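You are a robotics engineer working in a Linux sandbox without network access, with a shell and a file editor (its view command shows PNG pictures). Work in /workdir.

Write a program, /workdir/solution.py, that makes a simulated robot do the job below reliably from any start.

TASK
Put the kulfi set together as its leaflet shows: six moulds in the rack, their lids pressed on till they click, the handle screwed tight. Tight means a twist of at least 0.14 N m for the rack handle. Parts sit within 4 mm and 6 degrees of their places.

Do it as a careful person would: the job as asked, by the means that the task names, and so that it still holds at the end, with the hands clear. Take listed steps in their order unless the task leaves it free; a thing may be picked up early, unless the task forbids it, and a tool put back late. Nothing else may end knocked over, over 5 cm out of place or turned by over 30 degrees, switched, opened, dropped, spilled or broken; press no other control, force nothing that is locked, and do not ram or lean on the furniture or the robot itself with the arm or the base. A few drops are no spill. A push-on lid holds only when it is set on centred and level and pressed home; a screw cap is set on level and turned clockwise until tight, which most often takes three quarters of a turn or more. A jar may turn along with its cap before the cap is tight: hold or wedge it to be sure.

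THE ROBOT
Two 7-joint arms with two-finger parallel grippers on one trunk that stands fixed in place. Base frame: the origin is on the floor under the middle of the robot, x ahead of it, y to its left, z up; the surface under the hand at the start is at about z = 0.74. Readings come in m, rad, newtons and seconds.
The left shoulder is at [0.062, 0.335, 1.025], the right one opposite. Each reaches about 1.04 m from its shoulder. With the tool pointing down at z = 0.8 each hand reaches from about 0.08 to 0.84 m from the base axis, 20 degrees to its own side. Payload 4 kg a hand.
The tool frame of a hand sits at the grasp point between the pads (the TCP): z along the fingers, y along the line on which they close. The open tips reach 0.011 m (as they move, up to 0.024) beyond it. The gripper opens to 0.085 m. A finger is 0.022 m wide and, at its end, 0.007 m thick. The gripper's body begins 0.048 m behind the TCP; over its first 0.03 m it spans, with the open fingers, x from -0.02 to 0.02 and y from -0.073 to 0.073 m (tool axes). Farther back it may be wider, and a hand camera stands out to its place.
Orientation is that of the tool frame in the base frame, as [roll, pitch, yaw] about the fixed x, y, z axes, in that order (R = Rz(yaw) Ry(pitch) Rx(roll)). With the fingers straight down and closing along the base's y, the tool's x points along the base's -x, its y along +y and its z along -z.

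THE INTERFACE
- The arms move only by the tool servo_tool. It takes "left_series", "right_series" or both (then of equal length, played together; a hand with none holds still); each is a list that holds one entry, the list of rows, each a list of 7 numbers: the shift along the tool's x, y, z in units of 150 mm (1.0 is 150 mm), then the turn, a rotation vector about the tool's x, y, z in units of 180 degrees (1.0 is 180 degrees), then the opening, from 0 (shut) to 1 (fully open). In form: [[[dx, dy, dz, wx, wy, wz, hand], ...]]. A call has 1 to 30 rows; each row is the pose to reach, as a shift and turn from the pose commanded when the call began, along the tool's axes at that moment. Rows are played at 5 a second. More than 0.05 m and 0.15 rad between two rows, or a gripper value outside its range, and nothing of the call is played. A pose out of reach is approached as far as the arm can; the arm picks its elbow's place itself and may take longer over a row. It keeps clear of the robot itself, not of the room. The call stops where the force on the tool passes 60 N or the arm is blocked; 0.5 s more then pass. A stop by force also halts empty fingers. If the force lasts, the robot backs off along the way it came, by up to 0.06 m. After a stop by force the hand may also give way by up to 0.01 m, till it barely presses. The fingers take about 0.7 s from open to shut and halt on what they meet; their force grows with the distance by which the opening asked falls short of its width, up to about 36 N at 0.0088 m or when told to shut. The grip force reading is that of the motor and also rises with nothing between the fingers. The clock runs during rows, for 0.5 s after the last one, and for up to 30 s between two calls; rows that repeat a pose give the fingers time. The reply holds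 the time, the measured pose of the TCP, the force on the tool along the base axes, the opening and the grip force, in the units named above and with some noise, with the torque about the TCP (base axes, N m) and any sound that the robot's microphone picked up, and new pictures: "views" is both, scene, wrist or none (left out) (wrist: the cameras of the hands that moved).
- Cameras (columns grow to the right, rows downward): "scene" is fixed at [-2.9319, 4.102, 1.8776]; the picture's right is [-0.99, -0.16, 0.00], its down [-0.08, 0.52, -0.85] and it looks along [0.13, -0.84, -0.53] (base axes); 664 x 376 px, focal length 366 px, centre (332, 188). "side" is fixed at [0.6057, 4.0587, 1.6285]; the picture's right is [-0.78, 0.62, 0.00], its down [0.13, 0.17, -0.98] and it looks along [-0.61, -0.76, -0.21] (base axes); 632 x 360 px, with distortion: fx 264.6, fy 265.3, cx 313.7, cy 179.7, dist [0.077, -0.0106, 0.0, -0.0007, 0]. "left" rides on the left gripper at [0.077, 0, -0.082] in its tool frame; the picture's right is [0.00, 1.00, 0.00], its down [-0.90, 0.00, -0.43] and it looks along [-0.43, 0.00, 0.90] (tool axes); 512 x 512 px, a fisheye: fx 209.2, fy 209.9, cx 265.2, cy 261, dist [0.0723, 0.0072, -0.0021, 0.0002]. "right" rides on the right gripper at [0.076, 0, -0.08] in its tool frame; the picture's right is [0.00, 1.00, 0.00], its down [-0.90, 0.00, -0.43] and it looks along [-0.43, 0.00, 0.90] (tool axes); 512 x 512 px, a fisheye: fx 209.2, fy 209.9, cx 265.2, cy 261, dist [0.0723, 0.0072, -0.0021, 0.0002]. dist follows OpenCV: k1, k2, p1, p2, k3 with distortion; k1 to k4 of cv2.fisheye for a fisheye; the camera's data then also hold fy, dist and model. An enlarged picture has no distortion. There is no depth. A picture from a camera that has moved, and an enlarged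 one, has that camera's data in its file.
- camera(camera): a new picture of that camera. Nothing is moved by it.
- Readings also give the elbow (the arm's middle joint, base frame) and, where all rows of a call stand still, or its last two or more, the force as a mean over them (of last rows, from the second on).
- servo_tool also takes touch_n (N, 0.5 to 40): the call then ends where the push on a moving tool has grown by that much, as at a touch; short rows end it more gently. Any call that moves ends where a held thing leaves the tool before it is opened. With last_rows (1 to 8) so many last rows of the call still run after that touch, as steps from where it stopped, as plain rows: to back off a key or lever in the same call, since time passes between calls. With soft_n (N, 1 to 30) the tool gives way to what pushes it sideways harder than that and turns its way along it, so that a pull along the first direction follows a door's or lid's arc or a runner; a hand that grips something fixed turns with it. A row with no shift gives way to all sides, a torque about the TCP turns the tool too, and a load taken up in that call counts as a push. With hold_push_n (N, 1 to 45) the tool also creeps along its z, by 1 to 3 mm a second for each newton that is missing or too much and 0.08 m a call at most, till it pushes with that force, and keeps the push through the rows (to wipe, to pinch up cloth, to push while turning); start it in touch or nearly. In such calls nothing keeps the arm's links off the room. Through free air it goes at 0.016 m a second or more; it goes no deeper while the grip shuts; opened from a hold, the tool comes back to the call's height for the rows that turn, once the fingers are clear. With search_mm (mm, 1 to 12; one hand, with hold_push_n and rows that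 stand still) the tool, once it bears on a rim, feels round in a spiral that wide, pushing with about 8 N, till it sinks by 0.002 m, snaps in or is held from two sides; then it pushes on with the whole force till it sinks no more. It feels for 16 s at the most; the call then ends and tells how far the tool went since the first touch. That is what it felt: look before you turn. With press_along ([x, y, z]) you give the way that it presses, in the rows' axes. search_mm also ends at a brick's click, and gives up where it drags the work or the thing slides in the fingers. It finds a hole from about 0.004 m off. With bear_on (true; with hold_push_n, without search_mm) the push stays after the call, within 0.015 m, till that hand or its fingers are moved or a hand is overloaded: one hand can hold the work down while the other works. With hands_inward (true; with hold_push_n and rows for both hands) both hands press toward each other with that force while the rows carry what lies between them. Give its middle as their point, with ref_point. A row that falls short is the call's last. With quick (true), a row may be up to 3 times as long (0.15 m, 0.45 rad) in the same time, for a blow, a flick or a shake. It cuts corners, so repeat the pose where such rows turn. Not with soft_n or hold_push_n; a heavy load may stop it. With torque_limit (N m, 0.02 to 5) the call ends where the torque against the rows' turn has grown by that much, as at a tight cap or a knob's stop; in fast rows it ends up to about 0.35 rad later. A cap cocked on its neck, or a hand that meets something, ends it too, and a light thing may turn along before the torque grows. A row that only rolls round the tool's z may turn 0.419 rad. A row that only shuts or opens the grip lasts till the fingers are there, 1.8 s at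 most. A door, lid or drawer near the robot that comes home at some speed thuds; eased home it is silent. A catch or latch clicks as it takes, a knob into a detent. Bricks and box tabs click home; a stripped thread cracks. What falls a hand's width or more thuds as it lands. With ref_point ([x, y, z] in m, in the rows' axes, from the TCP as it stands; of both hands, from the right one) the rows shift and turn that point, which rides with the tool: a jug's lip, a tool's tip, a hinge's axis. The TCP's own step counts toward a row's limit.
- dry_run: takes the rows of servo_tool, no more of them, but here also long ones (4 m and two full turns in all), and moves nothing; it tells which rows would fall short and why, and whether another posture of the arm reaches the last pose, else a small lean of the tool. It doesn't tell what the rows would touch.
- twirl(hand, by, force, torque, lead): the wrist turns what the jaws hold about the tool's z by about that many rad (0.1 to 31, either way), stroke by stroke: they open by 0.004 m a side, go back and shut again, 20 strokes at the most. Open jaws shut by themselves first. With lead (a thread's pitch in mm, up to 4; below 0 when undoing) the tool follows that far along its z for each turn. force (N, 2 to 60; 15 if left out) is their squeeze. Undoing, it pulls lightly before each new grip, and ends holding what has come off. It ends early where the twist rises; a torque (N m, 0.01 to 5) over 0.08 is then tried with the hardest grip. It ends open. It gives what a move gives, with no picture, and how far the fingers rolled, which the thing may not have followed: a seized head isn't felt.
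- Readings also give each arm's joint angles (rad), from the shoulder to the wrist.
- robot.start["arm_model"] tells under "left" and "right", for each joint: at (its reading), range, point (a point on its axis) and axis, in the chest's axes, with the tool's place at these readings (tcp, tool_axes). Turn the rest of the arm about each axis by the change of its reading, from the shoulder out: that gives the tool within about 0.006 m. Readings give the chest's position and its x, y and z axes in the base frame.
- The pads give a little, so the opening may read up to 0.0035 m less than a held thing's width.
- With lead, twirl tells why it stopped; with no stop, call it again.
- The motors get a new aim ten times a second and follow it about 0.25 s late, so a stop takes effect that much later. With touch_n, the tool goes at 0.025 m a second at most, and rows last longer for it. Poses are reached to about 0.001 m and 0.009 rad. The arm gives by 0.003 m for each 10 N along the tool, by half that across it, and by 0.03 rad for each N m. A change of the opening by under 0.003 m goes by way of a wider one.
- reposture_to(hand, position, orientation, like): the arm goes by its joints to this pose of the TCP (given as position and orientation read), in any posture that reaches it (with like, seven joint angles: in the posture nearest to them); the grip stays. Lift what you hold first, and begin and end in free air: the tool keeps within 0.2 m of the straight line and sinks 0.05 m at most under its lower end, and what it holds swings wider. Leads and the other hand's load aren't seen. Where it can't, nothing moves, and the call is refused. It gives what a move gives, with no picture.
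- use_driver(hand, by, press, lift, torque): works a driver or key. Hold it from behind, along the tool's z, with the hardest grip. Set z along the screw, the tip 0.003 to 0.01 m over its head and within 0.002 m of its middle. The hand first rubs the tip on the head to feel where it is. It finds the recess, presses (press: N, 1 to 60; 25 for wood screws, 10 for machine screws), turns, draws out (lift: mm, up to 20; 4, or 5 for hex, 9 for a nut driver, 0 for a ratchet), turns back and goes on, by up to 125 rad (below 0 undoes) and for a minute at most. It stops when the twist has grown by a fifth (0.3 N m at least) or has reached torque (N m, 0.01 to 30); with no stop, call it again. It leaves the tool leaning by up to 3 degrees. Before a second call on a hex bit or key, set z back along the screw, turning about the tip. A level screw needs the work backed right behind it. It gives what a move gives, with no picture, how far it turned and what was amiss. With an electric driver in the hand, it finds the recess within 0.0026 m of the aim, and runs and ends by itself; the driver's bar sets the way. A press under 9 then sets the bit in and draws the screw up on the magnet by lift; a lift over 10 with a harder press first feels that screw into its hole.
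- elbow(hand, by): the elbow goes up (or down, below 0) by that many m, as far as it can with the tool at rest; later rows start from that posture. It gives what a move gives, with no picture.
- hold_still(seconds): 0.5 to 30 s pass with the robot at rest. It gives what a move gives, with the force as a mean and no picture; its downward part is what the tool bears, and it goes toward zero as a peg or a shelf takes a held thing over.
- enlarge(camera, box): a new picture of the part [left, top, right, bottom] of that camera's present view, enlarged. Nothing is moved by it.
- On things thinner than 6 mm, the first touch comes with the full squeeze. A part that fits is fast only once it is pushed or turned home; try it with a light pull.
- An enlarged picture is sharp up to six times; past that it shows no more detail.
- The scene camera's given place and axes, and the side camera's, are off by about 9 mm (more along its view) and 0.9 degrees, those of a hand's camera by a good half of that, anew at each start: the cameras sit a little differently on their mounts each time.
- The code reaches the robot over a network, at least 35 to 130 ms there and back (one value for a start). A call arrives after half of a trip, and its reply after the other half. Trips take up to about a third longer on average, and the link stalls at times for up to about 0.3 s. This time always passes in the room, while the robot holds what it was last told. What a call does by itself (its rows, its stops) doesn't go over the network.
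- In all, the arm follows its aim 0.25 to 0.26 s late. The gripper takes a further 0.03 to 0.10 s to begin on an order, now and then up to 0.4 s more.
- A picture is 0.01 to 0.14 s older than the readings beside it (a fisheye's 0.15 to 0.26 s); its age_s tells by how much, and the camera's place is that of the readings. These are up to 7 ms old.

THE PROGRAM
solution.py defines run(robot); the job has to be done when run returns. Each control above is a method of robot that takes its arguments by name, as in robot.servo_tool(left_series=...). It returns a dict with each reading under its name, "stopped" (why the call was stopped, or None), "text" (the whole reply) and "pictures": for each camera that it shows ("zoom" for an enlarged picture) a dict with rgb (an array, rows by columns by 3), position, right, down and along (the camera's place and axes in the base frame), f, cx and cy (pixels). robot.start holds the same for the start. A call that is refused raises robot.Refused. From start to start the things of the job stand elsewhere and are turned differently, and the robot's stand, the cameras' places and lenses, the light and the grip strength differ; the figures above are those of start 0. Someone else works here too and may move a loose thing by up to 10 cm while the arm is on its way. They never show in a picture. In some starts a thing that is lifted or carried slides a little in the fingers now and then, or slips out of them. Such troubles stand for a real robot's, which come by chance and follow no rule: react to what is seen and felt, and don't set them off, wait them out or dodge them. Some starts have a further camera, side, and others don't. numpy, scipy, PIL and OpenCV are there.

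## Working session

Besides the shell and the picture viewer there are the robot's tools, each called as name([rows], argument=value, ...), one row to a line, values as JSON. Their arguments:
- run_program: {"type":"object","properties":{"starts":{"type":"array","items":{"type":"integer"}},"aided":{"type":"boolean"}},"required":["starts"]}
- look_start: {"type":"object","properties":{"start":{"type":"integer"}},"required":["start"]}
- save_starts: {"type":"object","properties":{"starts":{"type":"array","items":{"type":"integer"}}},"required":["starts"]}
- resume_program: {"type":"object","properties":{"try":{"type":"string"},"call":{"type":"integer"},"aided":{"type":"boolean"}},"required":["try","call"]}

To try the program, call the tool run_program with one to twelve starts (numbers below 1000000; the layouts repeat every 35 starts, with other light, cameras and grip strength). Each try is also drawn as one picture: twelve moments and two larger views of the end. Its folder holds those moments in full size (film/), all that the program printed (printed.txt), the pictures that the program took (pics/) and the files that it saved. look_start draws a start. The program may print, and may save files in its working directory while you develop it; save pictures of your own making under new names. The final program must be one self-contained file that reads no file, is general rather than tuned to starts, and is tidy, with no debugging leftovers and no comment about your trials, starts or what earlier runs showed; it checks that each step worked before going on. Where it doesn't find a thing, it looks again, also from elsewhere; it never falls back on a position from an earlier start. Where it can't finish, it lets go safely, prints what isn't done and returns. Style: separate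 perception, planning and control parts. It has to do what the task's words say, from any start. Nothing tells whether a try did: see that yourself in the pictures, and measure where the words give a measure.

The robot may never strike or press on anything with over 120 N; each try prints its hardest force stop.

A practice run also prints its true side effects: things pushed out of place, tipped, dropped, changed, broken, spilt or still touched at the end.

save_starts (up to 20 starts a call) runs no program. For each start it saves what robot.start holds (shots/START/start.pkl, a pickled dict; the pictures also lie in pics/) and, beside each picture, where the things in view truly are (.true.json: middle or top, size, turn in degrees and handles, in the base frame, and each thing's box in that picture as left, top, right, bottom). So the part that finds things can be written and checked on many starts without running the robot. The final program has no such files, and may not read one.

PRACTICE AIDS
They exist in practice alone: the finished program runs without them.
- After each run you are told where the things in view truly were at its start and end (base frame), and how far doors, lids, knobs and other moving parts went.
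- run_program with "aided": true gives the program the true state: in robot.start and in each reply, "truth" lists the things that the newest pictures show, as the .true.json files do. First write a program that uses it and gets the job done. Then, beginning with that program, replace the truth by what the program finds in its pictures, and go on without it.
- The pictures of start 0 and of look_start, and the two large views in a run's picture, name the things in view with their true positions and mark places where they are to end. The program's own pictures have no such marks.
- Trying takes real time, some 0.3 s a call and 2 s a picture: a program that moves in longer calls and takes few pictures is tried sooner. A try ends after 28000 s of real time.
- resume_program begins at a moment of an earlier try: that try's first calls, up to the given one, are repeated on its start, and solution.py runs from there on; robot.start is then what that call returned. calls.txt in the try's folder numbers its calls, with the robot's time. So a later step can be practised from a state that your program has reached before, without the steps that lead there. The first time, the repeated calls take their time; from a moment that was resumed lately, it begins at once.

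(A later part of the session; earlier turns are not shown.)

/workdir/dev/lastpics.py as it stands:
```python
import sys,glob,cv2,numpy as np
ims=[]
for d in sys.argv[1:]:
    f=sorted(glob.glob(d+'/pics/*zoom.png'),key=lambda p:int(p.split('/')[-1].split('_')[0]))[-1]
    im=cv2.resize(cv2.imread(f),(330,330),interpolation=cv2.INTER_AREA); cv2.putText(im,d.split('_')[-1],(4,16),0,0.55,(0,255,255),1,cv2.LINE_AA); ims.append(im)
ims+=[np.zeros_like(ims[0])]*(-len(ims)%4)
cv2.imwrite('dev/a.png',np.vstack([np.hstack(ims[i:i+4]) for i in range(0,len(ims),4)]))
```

run_program(starts=[9000,9003,9006,9009,9012,9015,9018,9021,9024,9027,9030,9033])

```text
start 9000: the program ran to its end; ended at 1098 s after 618 calls; force stops 0; side effects: none; picture: runs/041_start9000/film.png
truly, at the start (base frame, m): kulfi rack middle [0.62, -0.173, 0.773], turned -88.0 degrees; kulfi mould middle [0.449, -0.014, 0.752], turned 175.0 degrees; kulfi mould middle [0.485, -0.38, 0.752], turned -32.0 degrees; kulfi mould middle [0.575, 0.018, 0.752], turned 153.0 degrees; kulfi mould middle [0.6, -0.361, 0.752], turned 7.0 degrees; kulfi mould middle [0.66, -0.009, 0.752], turned 169.0 degrees; kulfi mould middle [0.692, -0.399, 0.752], turned -10.0 degrees; green mould lid middle [0.67, 0.086, 0.747], turned 169.0 degrees; yellow mould lid middle [0.763, -0.319, 0.747], turned -6.0 degrees; pink mould lid middle [0.773, -0.118, 0.747], turned 76.0 degrees; green mould lid middle [0.423, -0.18, 0.747], turned 34.0 degrees; yellow mould lid middle [0.487, 0.076, 0.747], turned -5.0 degrees; pink mould lid middle [0.618, -0.485, 0.747], turned 92.0 degrees; rack handle middle [0.399, -0.383, 0.783], turned 46.0 degrees; crown cover middle [0.715, 0.205, 0.747], turned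 -90.0 degrees; pan support middle [0.595, 0.33, 0.766], turned -90.0 degrees
truly, at the end (base frame, m): kulfi rack middle [0.619, -0.173, 0.773], turned -89.0 degrees; kulfi mould middle [0.67, -0.2, 0.787], turned 77.0 degrees; kulfi mould middle [0.569, -0.145, 0.787], turned -43.0 degrees; kulfi mould middle [0.668, -0.141, 0.787], turned -76.0 degrees; kulfi mould middle [0.622, -0.231, 0.787], turned 2.0 degrees; kulfi mould middle [0.617, -0.114, 0.787], turned -73.0 degrees; kulfi mould middle [0.57, -0.202, 0.787], turned 61.0 degrees; green mould lid middle [0.618, -0.114, 0.829], turned 140.0 degrees; yellow mould lid middle [0.67, -0.2, 0.829], turned 47.0 degrees; pink mould lid middle [0.668, -0.141, 0.829], turned 139.0 degrees; green mould lid middle [0.622, -0.231, 0.829], turned -9.0 degrees; yellow mould lid middle [0.569, -0.145, 0.829], turned -45.0 degrees; pink mould lid middle [0.57, -0.202, 0.829], turned 123.0 degrees; rack handle middle [0.619, -0.173, 0.837], turned 47.0 degrees; pan support middle [0.595, 0.33, 0.766], turned -90.0 degrees
The mould didn't go into its place.
Looking again, since the yellow lid is no longer where it was.
Done; the handle was tightened with 0.35 N m.

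start 9003: the program ran to its end; ended at 1070 s after 619 calls; force stops 0; side effects: none; picture: runs/041_start9003/film.png
truly, at the start (base frame, m): kulfi rack middle [0.43, -0.163, 0.773], turned -1.0 degrees; kulfi mould middle [0.501, -0.007, 0.752], turned 168.0 degrees; kulfi mould middle [0.521, -0.357, 0.752], turned -47.0 degrees; kulfi mould middle [0.602, 0.028, 0.752], turned 145.0 degrees; kulfi mould middle [0.744, -0.232, 0.752], turned -39.0 degrees; kulfi mould middle [0.645, -0.088, 0.752], turned 153.0 degrees; kulfi mould middle [0.639, -0.287, 0.752], turned -33.0 degrees; green mould lid middle [0.362, 0.068, 0.747], turned 2.0 degrees; yellow mould lid middle [0.674, -0.454, 0.747], turned -175.0 degrees; pink mould lid middle [0.82, -0.091, 0.747], turned -112.0 degrees; green mould lid middle [0.564, -0.163, 0.747], turned -175.0 degrees; yellow mould lid middle [0.777, 0.115, 0.747], turned 175.0 degrees; pink mould lid middle [0.639, -0.382, 0.747], turned -142.0 degrees; rack handle middle [0.751, -0.128, 0.783], turned 157.0 degrees
truly, at the end (base frame, m): kulfi rack middle [0.431, -0.163, 0.773], turned -2.0 degrees; kulfi mould middle [0.49, -0.165, 0.787], turned -94.0 degrees; kulfi mould middle [0.404, -0.11, 0.787], turned -33.0 degrees; kulfi mould middle [0.464, -0.114, 0.787], turned -95.0 degrees; green mould lid middle [0.459, -0.216, 0.829], turned -61.0 degrees; yellow mould lid middle [0.49, -0.165, 0.829], turned -160.0 degrees; pink mould lid middle [0.399, -0.211, 0.829], turned -158.0 degrees; green mould lid middle [0.404, -0.11, 0.829], turned -148.0 degrees; yellow mould lid middle [0.374, -0.161, 0.829], turned 98.0 degrees; pink mould lid middle [0.464, -0.114, 0.829], turned -159.0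 degrees; rack handle middle [0.431, -0.163, 0.837], turned -160.0 degrees; pan support middle [0.595, 0.33, 0.766], turned -90.0 degrees
Looking again, since the yellow lid is no longer where it was.
Done; the handle was tightened with 0.23 N m.

start 9006: the program ran to its end; ended at 1069 s after 606 calls; force stops 0; side effects: none; picture: runs/041_start9006/film.png
truly, at the start (base frame, m): kulfi rack middle [0.577, -0.138, 0.773], turned -92.0 degrees; kulfi mould middle [0.52, 0.058, 0.752], turned 169.0 degrees; kulfi mould middle [0.432, -0.203, 0.752], turned -19.0 degrees; kulfi mould middle [0.607, 0.021, 0.752], turned 143.0 degrees; kulfi mould middle [0.585, -0.317, 0.752], turned -41.0 degrees; kulfi mould middle [0.721, -0.048, 0.752], turned 153.0 degrees; kulfi mould middle [0.725, -0.3, 0.752], turned -52.0 degrees; green mould lid middle [0.798, 0.117, 0.747], turned 102.0 degrees; yellow mould lid middle [0.804, -0.432, 0.747], turned -24.0 degrees; pink mould lid middle [0.805, 0.001, 0.747], turned -6.0 degrees; green mould lid middle [0.434, -0.413, 0.747], turned 38.0 degrees; yellow mould lid middle [0.426, 0.125, 0.747], turned -152.0 degrees; pink mould lid middle [0.716, -0.404, 0.747], turned 46.0 degrees; rack handle middle [0.404, -0.082, 0.783], turned -81.0 degrees; crown cover middle [0.715, 0.255, 0.747], turned -90.0 degrees; pan support middle [0.595, 0.38, 0.766], turned -90.0 degrees
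truly, at the end (base frame, m): kulfi rack middle [0.576, -0.139, 0.773], turned -95.0 degrees; kulfi mould middle [0.582, -0.081, 0.787], turned -84.0 degrees; kulfi mould middle [0.623, -0.173, 0.787], turned 55.0 degrees; kulfi mould middle [0.628, -0.113, 0.787], turned -80.0 degrees; kulfi mould middle [0.524, -0.162, 0.787], turned -51.0 degrees; kulfi mould middle [0.57, -0.195, 0.787], turned -3.0 degrees; kulfi mould middle [0.529, -0.104, 0.787], turned -34.0 degrees; green mould lid middle [0.582, -0.081, 0.829], turned 112.0 degrees; yellow mould lid middle [0.529, -0.104, 0.829], turned 77.0 degrees; pink mould lid middle [0.524, -0.162, 0.829], turned -86.0 degrees; green mould lid middle [0.57, -0.195, 0.829], turned 49.0 degrees; yellow mould lid middle [0.623, -0.173, 0.829], turned 151.0 degrees; pink mould lid middle [0.628, -0.113, 0.829], turned -2.0 degrees; rack handle middle [0.576, -0.139, 0.837], turned -84.0 degrees; pan support middle [0.595, 0.38, 0.766], turned -90.0 degrees
Looking again, since the yellow lid is no longer where it was.
Done; the handle was tightened with 0.31 N m.

start 9009: the program ran to its end; ended at 979 s after 555 calls; force stops 0; side effects: none; picture: runs/041_start9009/film.png
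truly, at the start (base frame, m): kulfi rack middle [0.652, -0.109, 0.773], turned 179.0 degrees; kulfi mould middle [0.521, 0.043, 0.752], turned 179.0 degrees; kulfi mould middle [0.418, -0.269, 0.752], turned -55.0 degrees; kulfi mould middle [0.62, 0.064, 0.752], turned 165.0 degrees; kulfi mould middle [0.573, -0.279, 0.752], turned -2.0 degrees; kulfi mould middle [0.695, 0.049, 0.752], turned 145.0 degrees; kulfi mould middle [0.659, -0.333, 0.752], turned -32.0 degrees; green mould lid middle [0.357, 0.005, 0.747], turned -141.0 degrees; yellow mould lid middle [0.728, -0.289, 0.747], turned -179.0 degrees; pink mould lid middle [0.409, -0.145, 0.747], turned 43.0 degrees; green mould lid middle [0.381, -0.398, 0.747], turned -140.0 degrees; yellow mould lid middle [0.803, -0.175, 0.747], turned 70.0 degrees; pink mould lid middle [0.497, -0.441, 0.747], turned -57.0 degrees; rack handle middle [0.836, -0.335, 0.783], turned 17.0 degrees; crown cover middle [0.715, 0.255, 0.747], turned -90.0 degrees
truly, at the end (base frame, m): kulfi rack middle [0.652, -0.109, 0.773], turned 177.0 degrees; kulfi mould middle [0.71, -0.111, 0.787], turned -78.0 degrees; kulfi mould middle [0.622, -0.157, 0.787], turned -3.0 degrees; kulfi mould middle [0.683, -0.06, 0.787], turned -78.0 degrees; kulfi mould middle [0.626, -0.056, 0.787], turned -31.0 degrees; kulfi mould middle [0.68, -0.16, 0.787], turned 10.0 degrees; kulfi mould middle [0.594, -0.105, 0.787], turned -19.0 degrees; green mould lid middle [0.68, -0.16, 0.829], turned -128.0 degrees; yellow mould lid middle [0.71, -0.111, 0.829], turned -121.0 degrees; pink mould lid middle [0.683, -0.06, 0.829], turned -65.0 degrees; green mould lid middle [0.626, -0.056, 0.829], turned -97.0 degrees; yellow mould lid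 middle [0.594, -0.105, 0.829], turned 127.0 degrees; pink mould lid middle [0.622, -0.157, 0.829], turned -1.0 degrees; rack handle middle [0.652, -0.109, 0.837], turned 63.0 degrees; pan support middle [0.595, 0.38, 0.766], turned -90.0 degrees
Done; the handle was tightened with 0.34 N m.

start 9012: the program ran to its end; ended at 1031 s after 593 calls; force stops 0; side effects: none; picture: runs/041_start9012/film.png
truly, at the start (base frame, m): kulfi rack middle [0.628, -0.121, 0.773], turned -84.0 degrees; kulfi mould middle [0.527, 0.051, 0.752], turned 149.0 degrees; kulfi mould middle [0.53, -0.35, 0.752], turned -46.0 degrees; kulfi mould middle [0.604, 0.091, 0.752], turned 139.0 degrees; kulfi mould middle [0.612, -0.279, 0.752], turned -25.0 degrees; kulfi mould middle [0.772, -0.073, 0.752], turned 161.0 degrees; kulfi mould middle [0.717, -0.287, 0.752], turned -15.0 degrees; green mould lid middle [0.422, 0.081, 0.747], turned 33.0 degrees; yellow mould lid middle [0.623, -0.442, 0.747], turned -142.0 degrees; pink mould lid middle [0.652, 0.213, 0.747], turned 101.0 degrees; green mould lid middle [0.449, -0.287, 0.747], turned -159.0 degrees; yellow mould lid middle [0.73, 0.135, 0.747], turned 57.0 degrees; pink mould lid middle [0.338, -0.3, 0.747], turned 77.0 degrees; rack handle middle [0.776, -0.187, 0.783], turned -26.0 degrees; pan support middle [0.595, 0.38, 0.766], turned -90.0 degrees; crown cover middle [0.715, 0.255, 0.747], turned -90.0 degrees
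truly, at the end (base frame, m): kulfi rack middle [0.628, -0.12, 0.773], turned -85.0 degrees; kulfi mould middle [0.676, -0.087, 0.787], turned -70.0 degrees; kulfi mould middle [0.576, -0.095, 0.787], turned -23.0 degrees; kulfi mould middle [0.68, -0.144, 0.787], turned -83.0 degrees; kulfi mould middle [0.633, -0.178, 0.787], turned 7.0 degrees; kulfi mould middle [0.581, -0.153, 0.787], turned -69.0 degrees; kulfi mould middle [0.624, -0.063, 0.787], turned -41.0 degrees; green mould lid middle [0.633, -0.178, 0.829], turned -7.0 degrees; yellow mould lid middle [0.576, -0.095, 0.829], turned -137.0 degrees; pink mould lid middle [0.581, -0.153, 0.829], turned 38.0 degrees; green mould lid middle [0.624, -0.063, 0.829], turned -123.0 degrees; yellow mould lid middle [0.68, -0.144, 0.829], turned 63.0 degrees; pink mould lid middle [0.676, -0.087, 0.829], turned 143.0 degrees; rack handle middle [0.628, -0.12, 0.837], turned -6.0 degrees; pan support middle [0.595, 0.38, 0.766], turned -90.0 degrees
Looking again, since the pink lid is no longer where it was.
Done; the handle was tightened with 0.24 N m.

start 9015: the program ran to its end; ended at 1047 s after 592 calls; force stops 0; side effects: none; picture: runs/041_start9015/film.png
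truly, at the start (base frame, m): kulfi rack middle [0.59, -0.148, 0.773], turned 180.0 degrees; kulfi mould middle [0.459, 0.03, 0.752], turned 141.0 degrees; kulfi mould middle [0.485, -0.336, 0.752], turned -53.0 degrees; kulfi mould middle [0.609, 0.033, 0.752], turned 158.0 degrees; kulfi mould middle [0.595, -0.339, 0.752], turned 8.0 degrees; kulfi mould middle [0.732, -0.081, 0.752], turned 135.0 degrees; kulfi mould middle [0.687, -0.313, 0.752], turned -18.0 degrees; green mould lid middle [0.619, 0.188, 0.747], turned 4.0 degrees; yellow mould lid middle [0.83, -0.448, 0.747], turned -163.0 degrees; pink mould lid middle [0.311, 0.048, 0.747], turned 176.0 degrees; green mould lid middle [0.869, -0.301, 0.747], turned 4.0 degrees; yellow mould lid middle [0.488, 0.151, 0.747], turned 20.0 degrees; pink mould lid middle [0.544, -0.432, 0.747], turned -154.0 degrees; rack handle middle [0.707, -0.188, 0.783], turned 0.0 degrees
truly, at the end (base frame, m): kulfi rack middle [0.59, -0.148, 0.773], turned 178.0 degrees; kulfi mould middle [0.65, -0.15, 0.787], turned -78.0 degrees; kulfi mould middle [0.565, -0.096, 0.787], turned -47.0 degrees; kulfi mould middle [0.622, -0.1, 0.787], turned -76.0 degrees; kulfi mould middle [0.532, -0.146, 0.787], turned -4.0 degrees; kulfi mould middle [0.56, -0.196, 0.787], turned 13.0 degrees; kulfi mould middle [0.618, -0.198, 0.787], turned 58.0 degrees; green mould lid middle [0.622, -0.1, 0.829], turned -28.0 degrees; yellow mould lid middle [0.565, -0.096, 0.829], turned -146.0 degrees; pink mould lid middle [0.65, -0.15, 0.829], turned 99.0 degrees; green mould lid middle [0.56, -0.196, 0.829], turned -43.0 degrees; yellow mould lid middle [0.618, -0.198, 0.829], turned 2.0 degrees; pink mould lid middle [0.532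, -0.146, 0.829], turned -95.0 degrees; rack handle middle [0.59, -0.148, 0.837], turned 27.0 degrees; pan support middle [0.595, 0.38, 0.766], turned -90.0 degrees
Looking again, since the yellow lid is no longer where it was.
Done; the handle was tightened with 0.31 N m.

start 9018: the program ran to its end; ended at 1129 s after 602 calls; force stops 0; side effects: none; picture: runs/041_start9018/film.png
truly, at the start (base frame, m): kulfi rack middle [0.595, -0.15, 0.773], turned -92.0 degrees; kulfi mould middle [0.461, -0.064, 0.752], turned 167.0 degrees; kulfi mould middle [0.405, -0.197, 0.752], turned -56.0 degrees; kulfi mould middle [0.558, 0.07, 0.752], turned 139.0 degrees; kulfi mould middle [0.595, -0.349, 0.752], turned -33.0 degrees; kulfi mould middle [0.679, 0.032, 0.752], turned 173.0 degrees; kulfi mould middle [0.674, -0.341, 0.752], turned -26.0 degrees; green mould lid middle [0.739, -0.093, 0.747], turned 74.0 degrees; yellow mould lid middle [0.742, -0.412, 0.747], turned 6.0 degrees; pink mould lid middle [0.545, 0.171, 0.747], turned -101.0 degrees; green mould lid middle [0.489, -0.388, 0.747], turned 94.0 degrees; yellow mould lid middle [0.674, 0.132, 0.747], turned -50.0 degrees; pink mould lid middle [0.753, -0.275, 0.747], turned -118.0 degrees; rack handle middle [0.719, -0.183, 0.783], turned -9.0 degrees
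truly, at the end (base frame, m): kulfi rack middle [0.595, -0.149, 0.773], turned -93.0 degrees; kulfi mould middle [0.644, -0.181, 0.787], turned 56.0 degrees; kulfi mould middle [0.547, -0.118, 0.787], turned -48.0 degrees; kulfi mould middle [0.646, -0.123, 0.787], turned -79.0 degrees; kulfi mould middle [0.545, -0.176, 0.787], turned 11.0 degrees; kulfi mould middle [0.599, -0.092, 0.787], turned -76.0 degrees; kulfi mould middle [0.591, -0.207, 0.787], turned 56.0 degrees; green mould lid middle [0.591, -0.207, 0.829], turned 12.0 degrees; yellow mould lid middle [0.644, -0.181, 0.829], turned 50.0 degrees; pink mould lid middle [0.646, -0.123, 0.829], turned 150.0 degrees; green mould lid middle [0.599, -0.092, 0.829], turned 121.0 degrees; yellow mould lid middle [0.547, -0.118, 0.829], turned -83.0 degrees; pink mould lid middle [0.545, -0.176, 0.829], turned -120.0 degrees; rack handle middle [0.595, -0.149, 0.837], turned 18.0 degrees; pan support middle [0.595, 0.38, 0.766], turned -90.0 degrees
Done; the handle was tightened with 0.34 N m.

start 9021: the program ran to its end; ended at 1013 s after 570 calls; force stops 0; side effects: none; picture: runs/041_start9021/film.png
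truly, at the start (base frame, m): kulfi rack middle [0.57, -0.176, 0.773], turned -78.0 degrees; kulfi mould middle [0.505, 0.018, 0.752], turned 176.0 degrees; kulfi mould middle [0.529, -0.382, 0.752], turned -45.0 degrees; kulfi mould middle [0.602, 0.003, 0.752], turned 149.0 degrees; kulfi mould middle [0.621, -0.373, 0.752], turned -18.0 degrees; kulfi mould middle [0.734, 0.022, 0.752], turned 150.0 degrees; kulfi mould middle [0.749, -0.248, 0.752], turned -46.0 degrees; green mould lid middle [0.831, -0.019, 0.747], turned 10.0 degrees; yellow mould lid middle [0.419, -0.233, 0.747], turned 176.0 degrees; pink mould lid middle [0.684, 0.127, 0.747], turned -11.0 degrees; green mould lid middle [0.363, -0.392, 0.747], turned -57.0 degrees; yellow mould lid middle [0.54, 0.135, 0.747], turned 124.0 degrees; pink mould lid middle [0.748, -0.355, 0.747], turned -96.0 degrees; rack handle middle [0.711, -0.128, 0.783], turned 28.0 degrees; crown cover middle [0.715, 0.205, 0.747], turned -90.0 degrees; pan support middle [0.595, 0.33, 0.766], turned -90.0 degrees
truly, at the end (base frame, m): kulfi rack middle [0.571, -0.177, 0.773], turned -78.0 degrees; kulfi mould middle [0.56, -0.121, 0.787], turned -80.0 degrees; kulfi mould middle [0.529, -0.216, 0.787], turned 57.0 degrees; kulfi mould middle [0.616, -0.138, 0.787], turned -80.0 degrees; kulfi mould middle [0.517, -0.16, 0.787], turned -34.0 degrees; kulfi mould middle [0.584, -0.235, 0.787], turned -4.0 degrees; kulfi mould middle [0.627, -0.196, 0.787], turned 131.0 degrees; green mould lid middle [0.56, -0.121, 0.829], turned 67.0 degrees; yellow mould lid middle [0.517, -0.16, 0.829], turned 174.0 degrees; pink mould lid middle [0.529, -0.216, 0.829], turned -89.0 degrees; green mould lid middle [0.584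, -0.235, 0.829], turned 17.0 degrees; yellow mould lid middle [0.627, -0.196, 0.829], turned 106.0 degrees; pink mould lid middle [0.616, -0.138, 0.829], turned -129.0 degrees; rack handle middle [0.571, -0.177, 0.837], turned 26.0 degrees; pan support middle [0.595, 0.33, 0.766], turned -90.0 degrees
Done; the handle was tightened with 0.24 N m.

start 9024: the program ran to its end; ended at 1094 s after 611 calls; force stops 0; side effects: none; picture: runs/041_start9024/film.png
truly, at the start (base frame, m): kulfi rack middle [0.539, -0.131, 0.773], turned -4.0 degrees; kulfi mould middle [0.55, 0.051, 0.752], turned 163.0 degrees; kulfi mould middle [0.591, -0.309, 0.752], turned -19.0 degrees; kulfi mould middle [0.665, 0.034, 0.752], turned 171.0 degrees; kulfi mould middle [0.665, -0.302, 0.752], turned -10.0 degrees; kulfi mould middle [0.812, 0.034, 0.752], turned 149.0 degrees; kulfi mould middle [0.779, -0.324, 0.752], turned 2.0 degrees; green mould lid middle [0.69, -0.201, 0.747], turned -97.0 degrees; yellow mould lid middle [0.663, -0.388, 0.747], turned -88.0 degrees; pink mould lid middle [0.502, 0.251, 0.747], turned -112.0 degrees; green mould lid middle [0.467, -0.337, 0.747], turned 123.0 degrees; yellow mould lid middle [0.62, 0.143, 0.747], turned -72.0 degrees; pink mould lid middle [0.785, -0.429, 0.747], turned 80.0 degrees; rack handle middle [0.79, -0.165, 0.783], turned 13.0 degrees; crown cover middle [0.765, 0.255, 0.747], turned -90.0 degrees; pan support middle [0.645, 0.38, 0.766], turned -90.0 degrees
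truly, at the end (base frame, m): kulfi rack middle [0.539, -0.13, 0.773], turned -6.0 degrees; kulfi mould middle [0.598, -0.135, 0.787], turned -80.0 degrees; kulfi mould middle [0.506, -0.177, 0.787], turned -19.0 degrees; kulfi mould middle [0.516, -0.078, 0.787], turned -23.0 degrees; kulfi mould middle [0.482, -0.123, 0.787], turned 40.0 degrees; kulfi mould middle [0.563, -0.182, 0.787], turned 145.0 degrees; green mould lid middle [0.563, -0.182, 0.829], turned -71.0 degrees; yellow mould lid middle [0.598, -0.135, 0.829], turned -17.0 degrees; pink mould lid middle [0.573, -0.083, 0.829], turned -158.0 degrees; green mould lid middle [0.516, -0.078, 0.829], turned 164.0 degrees; yellow mould lid middle [0.482, -0.123, 0.829], turned -135.0 degrees; pink mould lid middle [0.506, -0.177, 0.829], turned 91.0 degrees; rack handle middle [0.539, -0.13, 0.837], turned 39.0 degrees
Done; the handle was tightened with 0.28 N m.

start 9027: the program ran to its end; ended at 1250 s after 678 calls; force stops 0; side effects: none; picture: runs/041_start9027/film.png
truly, at the start (base frame, m): kulfi rack middle [0.67, -0.113, 0.773], turned -95.0 degrees; kulfi mould middle [0.468, -0.016, 0.752], turned -160.0 degrees; kulfi mould middle [0.51, -0.246, 0.752], turned -56.0 degrees; kulfi mould middle [0.622, 0.083, 0.752], turned 177.0 degrees; kulfi mould middle [0.603, -0.281, 0.752], turned -13.0 degrees; kulfi mould middle [0.732, 0.051, 0.752], turned -179.0 degrees; kulfi mould middle [0.766, -0.343, 0.752], turned 13.0 degrees; green mould lid middle [0.505, -0.144, 0.747], turned -168.0 degrees; yellow mould lid middle [0.864, -0.433, 0.747], turned -154.0 degrees; pink mould lid middle [0.832, -0.107, 0.747], turned 27.0 degrees; green mould lid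 middle [0.604, -0.395, 0.747], turned -96.0 degrees; yellow mould lid middle [0.449, 0.131, 0.747], turned 36.0 degrees; pink mould lid middle [0.389, -0.247, 0.747], turned 35.0 degrees; rack handle middle [0.837, -0.239, 0.783], turned -129.0 degrees
truly, at the end (base frame, m): kulfi rack middle [0.67, -0.114, 0.773], turned -97.0 degrees; kulfi mould middle [0.623, -0.077, 0.787], turned -38.0 degrees; kulfi mould middle [0.679, -0.056, 0.787], turned -39.0 degrees; kulfi mould middle [0.717, -0.148, 0.787], turned 25.0 degrees; kulfi mould middle [0.724, -0.091, 0.787], turned -37.0 degrees; kulfi mould middle [0.663, -0.171, 0.787], turned 10.0 degrees; kulfi mould middle [0.616, -0.136, 0.787], turned 8.0 degrees; green mould lid middle [0.679, -0.056, 0.829], turned -130.0 degrees; yellow mould lid middle [0.623, -0.077, 0.829], turned -71.0 degrees; pink mould lid middle [0.724, -0.091, 0.829], turned 111.0 degrees; green mould lid middle [0.663, -0.171, 0.829], turned -87.0 degrees; yellow mould lid middle [0.717, -0.148, 0.829], turned -39.0 degrees; pink mould lid middle [0.616, -0.136, 0.829], turned 91.0 degrees; rack handle middle [0.67, -0.114, 0.837], turned -135.0 degrees
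Looking again, since the yellow lid slipped out of the right hand.
Looking again, since the pink lid slipped out of the right hand.
Done; the handle was tightened with 0.40 N m.

start 9030: the program ran to its end; ended at 1128 s after 609 calls; force stops 0; side effects: none; picture: runs/041_start9030/film.png
truly, at the start (base frame, m): kulfi rack middle [0.646, -0.131, 0.773], turned -94.0 degrees; kulfi mould middle [0.506, 0.003, 0.752], turned 157.0 degrees; kulfi mould middle [0.57, -0.325, 0.752], turned -33.0 degrees; kulfi mould middle [0.602, 0.036, 0.752], turned 166.0 degrees; kulfi mould middle [0.664, -0.322, 0.752], turned -19.0 degrees; kulfi mould middle [0.683, 0.101, 0.752], turned 140.0 degrees; kulfi mould middle [0.74, -0.349, 0.752], turned -9.0 degrees; green mould lid middle [0.497, -0.087, 0.747], turned 172.0 degrees; yellow mould lid middle [0.458, -0.293, 0.747], turned 173.0 degrees; pink mould lid middle [0.443, 0.127, 0.747], turned 158.0 degrees; green mould lid middle [0.827, -0.231, 0.747], turned 144.0 degrees; yellow mould lid middle [0.655, 0.206, 0.747], turned -35.0 degrees; pink mould lid middle [0.868, -0.394, 0.747], turned 40.0 degrees; rack handle middle [0.867, -0.078, 0.783], turned 154.0 degrees
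truly, at the end (base frame, m): kulfi rack middle [0.641, -0.127, 0.773], turned -99.0 degrees; kulfi mould middle [0.686, -0.161, 0.787], turned 67.0 degrees; kulfi mould middle [0.596, -0.09, 0.787], turned -53.0 degrees; kulfi mould middle [0.651, -0.069, 0.787], turned -68.0 degrees; kulfi mould middle [0.632, -0.185, 0.787], turned 39.0 degrees; kulfi mould middle [0.696, -0.105, 0.787], turned -84.0 degrees; kulfi mould middle [0.586, -0.149, 0.787], turned 7.0 degrees; green mould lid middle [0.651, -0.069, 0.829], turned 166.0 degrees; yellow mould lid middle [0.686, -0.161, 0.829], turned 129.0 degrees; pink mould lid middle [0.696, -0.105, 0.829], turned 164.0 degrees; green mould lid middle [0.632, -0.185, 0.829], turned 136.0 degrees; yellow mould lid middle [0.596, -0.09, 0.829], turned -73.0 degrees; pink mould lid middle [0.586, -0.149, 0.829], turned -28.0 degrees; rack handle middle [0.641, -0.127, 0.837], turned 116.0 degrees
Looking again, since the yellow lid is no longer where it was.
Done; the handle was tightened with 0.40 N m.

start 9033: the program ran to its end; ended at 1046 s after 590 calls; force stops 0; side effects: none; picture: runs/041_start9033/film.png
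truly, at the start (base frame, m): kulfi rack middle [0.618, -0.113, 0.773], turned -92.0 degrees; kulfi mould middle [0.424, -0.071, 0.752], turned 140.0 degrees; kulfi mould middle [0.524, -0.283, 0.752], turned -31.0 degrees; kulfi mould middle [0.551, 0.067, 0.752], turned 140.0 degrees; kulfi mould middle [0.619, -0.303, 0.752], turned -14.0 degrees; kulfi mould middle [0.708, 0.054, 0.752], turned 146.0 degrees; kulfi mould middle [0.696, -0.273, 0.752], turned -27.0 degrees; green mould lid middle [0.803, 0.072, 0.747], turned 7.0 degrees; yellow mould lid middle [0.436, -0.326, 0.747], turned -86.0 degrees; pink mould lid middle [0.698, 0.173, 0.747], turned 103.0 degrees; green mould lid middle [0.748, -0.407, 0.747], turned 63.0 degrees; yellow mould lid middle [0.803, 0.182, 0.747], turned -27.0 degrees; pink mould lid middle [0.764, -0.281, 0.747], turned -24.0 degrees; rack handle middle [0.784, -0.085, 0.783], turned 53.0 degrees; crown cover middle [0.715, 0.255, 0.747], turned -90.0 degrees; pan support middle [0.595, 0.38, 0.766], turned -90.0 degrees
truly, at the end (base frame, m): kulfi rack middle [0.618, -0.111, 0.773], turned -95.0 degrees; kulfi mould middle [0.67, -0.086, 0.787], turned 115.0 degrees; kulfi mould middle [0.667, -0.144, 0.787], turned 71.0 degrees; kulfi mould middle [0.623, -0.053, 0.787], turned -78.0 degrees; kulfi mould middle [0.565, -0.138, 0.787], turned -36.0 degrees; kulfi mould middle [0.612, -0.169, 0.787], turned 11.0 degrees; kulfi mould middle [0.569, -0.079, 0.787], turned -48.0 degrees; green mould lid middle [0.612, -0.169, 0.829], turned -12.0 degrees; yellow mould lid middle [0.667, -0.144, 0.829], turned -36.0 degrees; pink mould lid middle [0.565, -0.138, 0.829], turned 114.0 degrees; green mould lid middle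 [0.623, -0.053, 0.829], turned 105.0 degrees; yellow mould lid middle [0.569, -0.079, 0.829], turned -106.0 degrees; pink mould lid middle [0.67, -0.086, 0.829], turned -73.0 degrees; rack handle middle [0.618, -0.111, 0.837], turned 68.0 degrees; pan support middle [0.595, 0.38, 0.766], turned -90.0 degrees
Done; the handle was tightened with 0.26 N m.
```

```bash
cd /workdir && python dev/lastpics.py runs/041_* && cat runs/041_start9027/printed.txt && ls dev
```

```text
Looking again, since the yellow lid slipped out of the right hand.
Looking again, since the pink lid slipped out of the right hand.
Done; the handle was tightened with 0.40 N m.
a.png
a1.png
a2.png
b.png
base.py
body1.py
body2.py
c1.py
c2.py
c3.py
case_020_start38.pkl
case_020_start43.pkl
case_020_start46.pkl
case_020_start48.pkl
case_021_start70.pkl
case_021_start75.pkl
case_021_start76.pkl
case_021_start79.pkl
case_021_start82.pkl
case_021_start84.pkl
case_021_start86.pkl
case_021_start87.pkl
case_022_start121.pkl
cases.py
chaos.py
collect.py
d1.py
d2.py
d3.py
d4.py
d5.py
d6.py
d7.py
d8.py
d9.py
drops.py
e1.py
e2.py
e3.py
e4.py
e5.py
ed.py
edge.py
edge2.py
f1.py
f2.py
f3.py
f4.py
fake.py
fall.py
g1.py
g10.py
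g11.py
g2.py
g3.py
g4.py
g5.py
g6.py
g7.py
g8.py
g9.py
h1.py
h2.py
h3.py
h3.txt
h4.py
h5.py
h6.py
k1.py
k2.py
k3.py
k4.py
k5.py
k6.py
kin.py
lastpics.py
layouts.pkl
lib.py
mem.py
mkres.py
mkresume.py
mos.py
o1.py
o_a.txt
o_b.txt
p1.py
r1.py
r2.py
r3.py
r4.py
r5.py
r6.py
rp.py
s1.py
s2.py
sheet.py
stuck.pkl
sub.py
t1.py
t2.py
t3.py
t4.py
t5.py
v1.py
v10.py
v2.py
v3.py
v4.py
v5.py
v6.py
v7.py
v8.py
v9.py
vis0.py
w1.py
w10.py
w11.py
w12.py
w13.py
w14.py
w15.py
w16.py
w17.py
w18.py
w19.py
w2.py
w20.py
w3.pkl
w3.py
w4.pkl
w4.py
w5.py
w6.py
w7.py
w8.py
w9.py
wrap.py
```

View /workdir/dev/a.png

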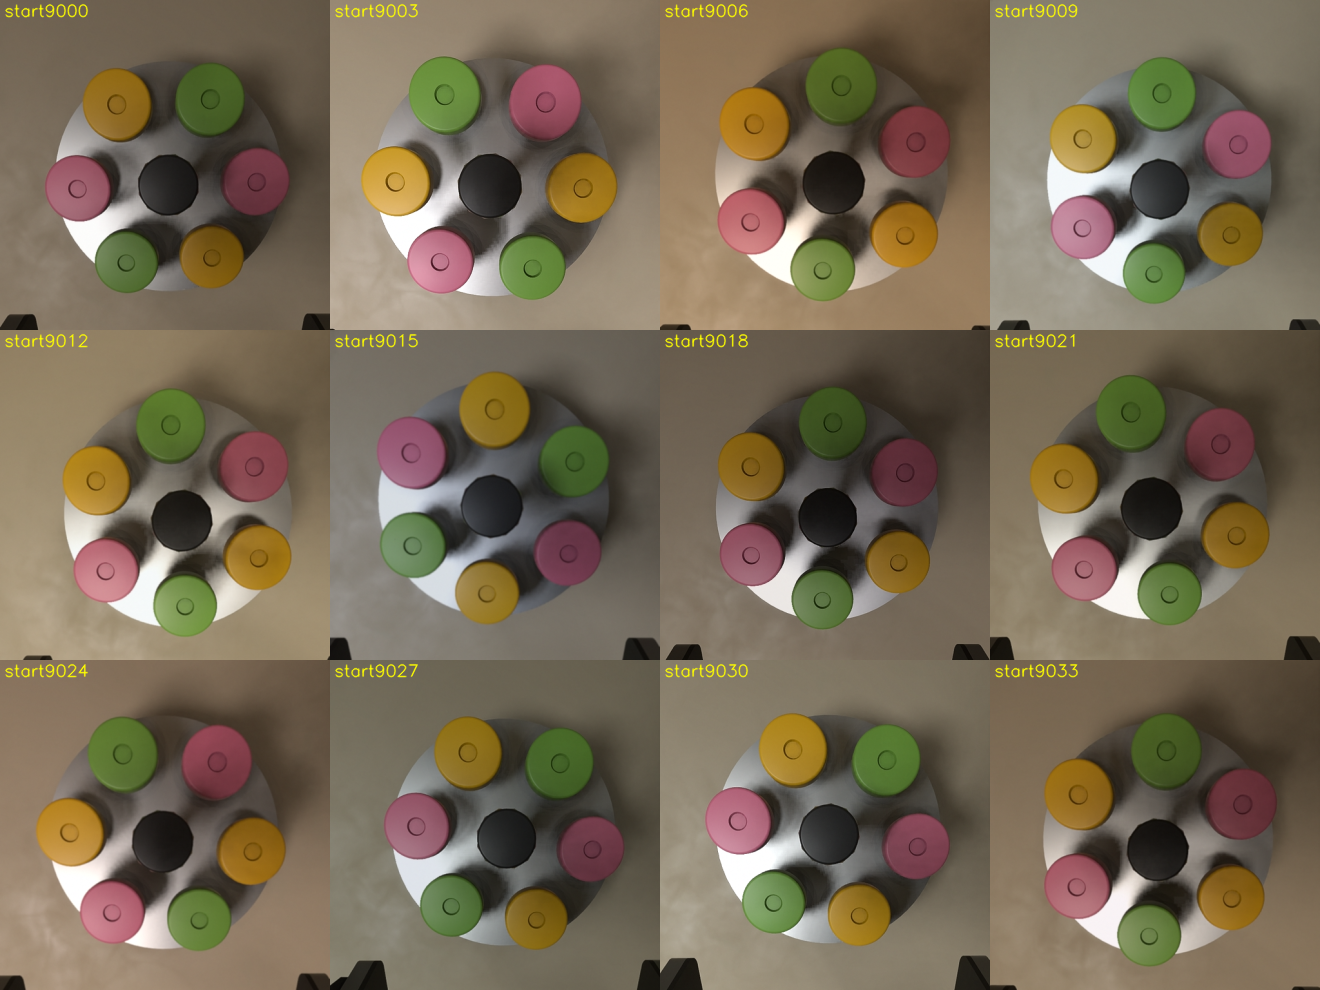

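```bash
cd /workdir && ls runs/041_start9027; head -c 1500 runs/041_start9027/calls.txt; for d in runs/041_*; do echo $d $(grep -ci click $d/calls.txt) $(grep -ci thud $d/calls.txt) $(grep -ci crack $d/calls.txt); done
```

```text
calls.txt
film
film.png
pics
printed.txt
solution.py
1 9.4 s reposture_to
2 14.2 s reposture_to
3 15.3 s hold_still
4 15.4 s enlarge
5 20.5 s reposture_to
6 21.6 s hold_still
7 21.7 s enlarge
8 28.3 s reposture_to
9 29.4 s hold_still
10 29.5 s enlarge
11 35.7 s reposture_to
12 36.9 s hold_still
13 37.0 s enlarge
14 46.0 s reposture_to
15 49.4 s reposture_to
16 50.5 s hold_still
17 50.7 s enlarge
18 53.6 s reposture_to
19 56.5 s reposture_to
20 57.6 s hold_still
21 57.7 s enlarge
22 63.0 s reposture_to
23 68.4 s reposture_to
24 69.5 s hold_still
25 69.6 s enlarge
26 78.9 s reposture_to
27 80.0 s hold_still
28 80.2 s enlarge
29 83.8 s reposture_to
30 84.9 s hold_still
31 85.0 s camera
32 87.7 s reposture_to
33 88.8 s hold_still
34 88.9 s camera
35 92.4 s reposture_to
36 93.5 s hold_still
37 93.7 s camera
38 96.9 s reposture_to
39 99.6 s reposture_to
40 100.7 s hold_still
41 100.8 s camera
42 104.5 s reposture_to
43 105.6 s hold_still
44 105.8 s camera
45 108.1 s reposture_to
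46 109.2 s hold_still
47 109.3 s camera
48 127.5 s servo_tool
49 130.3 s reposture_to
50 131.4 s hold_still
51 131.5 s camera
52 131.8 s enlarge
53 136.0 s servo_tool
54 136.1 s camera
55 138.4 s servo_tool
56 139.8 s servo_tool
57 141.0 s servo_tool
58 142.6 s servo_tool
59 142.7 s enlarge
60 145.2 s reposture_to
61 147.2 s reposture_to
62 148.4 s hold_still
63 148.6 s enlarge
64 148.7 s enlarge
65 150.4 s servo_tool
66 153.4 s servo_tool
67 156.2 s servo_tool
68 158.9 s servo_tool
69 160.2 s servo_tool
70 161.4 s servo_tool
71 163.0 s servo_tool
72 164.6 s runs/041_start9000 0 0 0
runs/041_start9003 0 0 0
runs/041_start9006 0 0 0
runs/041_start9009 0 0 0
runs/041_start9012 0 0 0
runs/041_start9015 0 0 0
runs/041_start9018 0 0 0
runs/041_start9021 0 0 0
runs/041_start9024 0 0 0
runs/041_start9027 0 0 0
runs/041_start9030 0 0 0
runs/041_start9033 0 0 0
```

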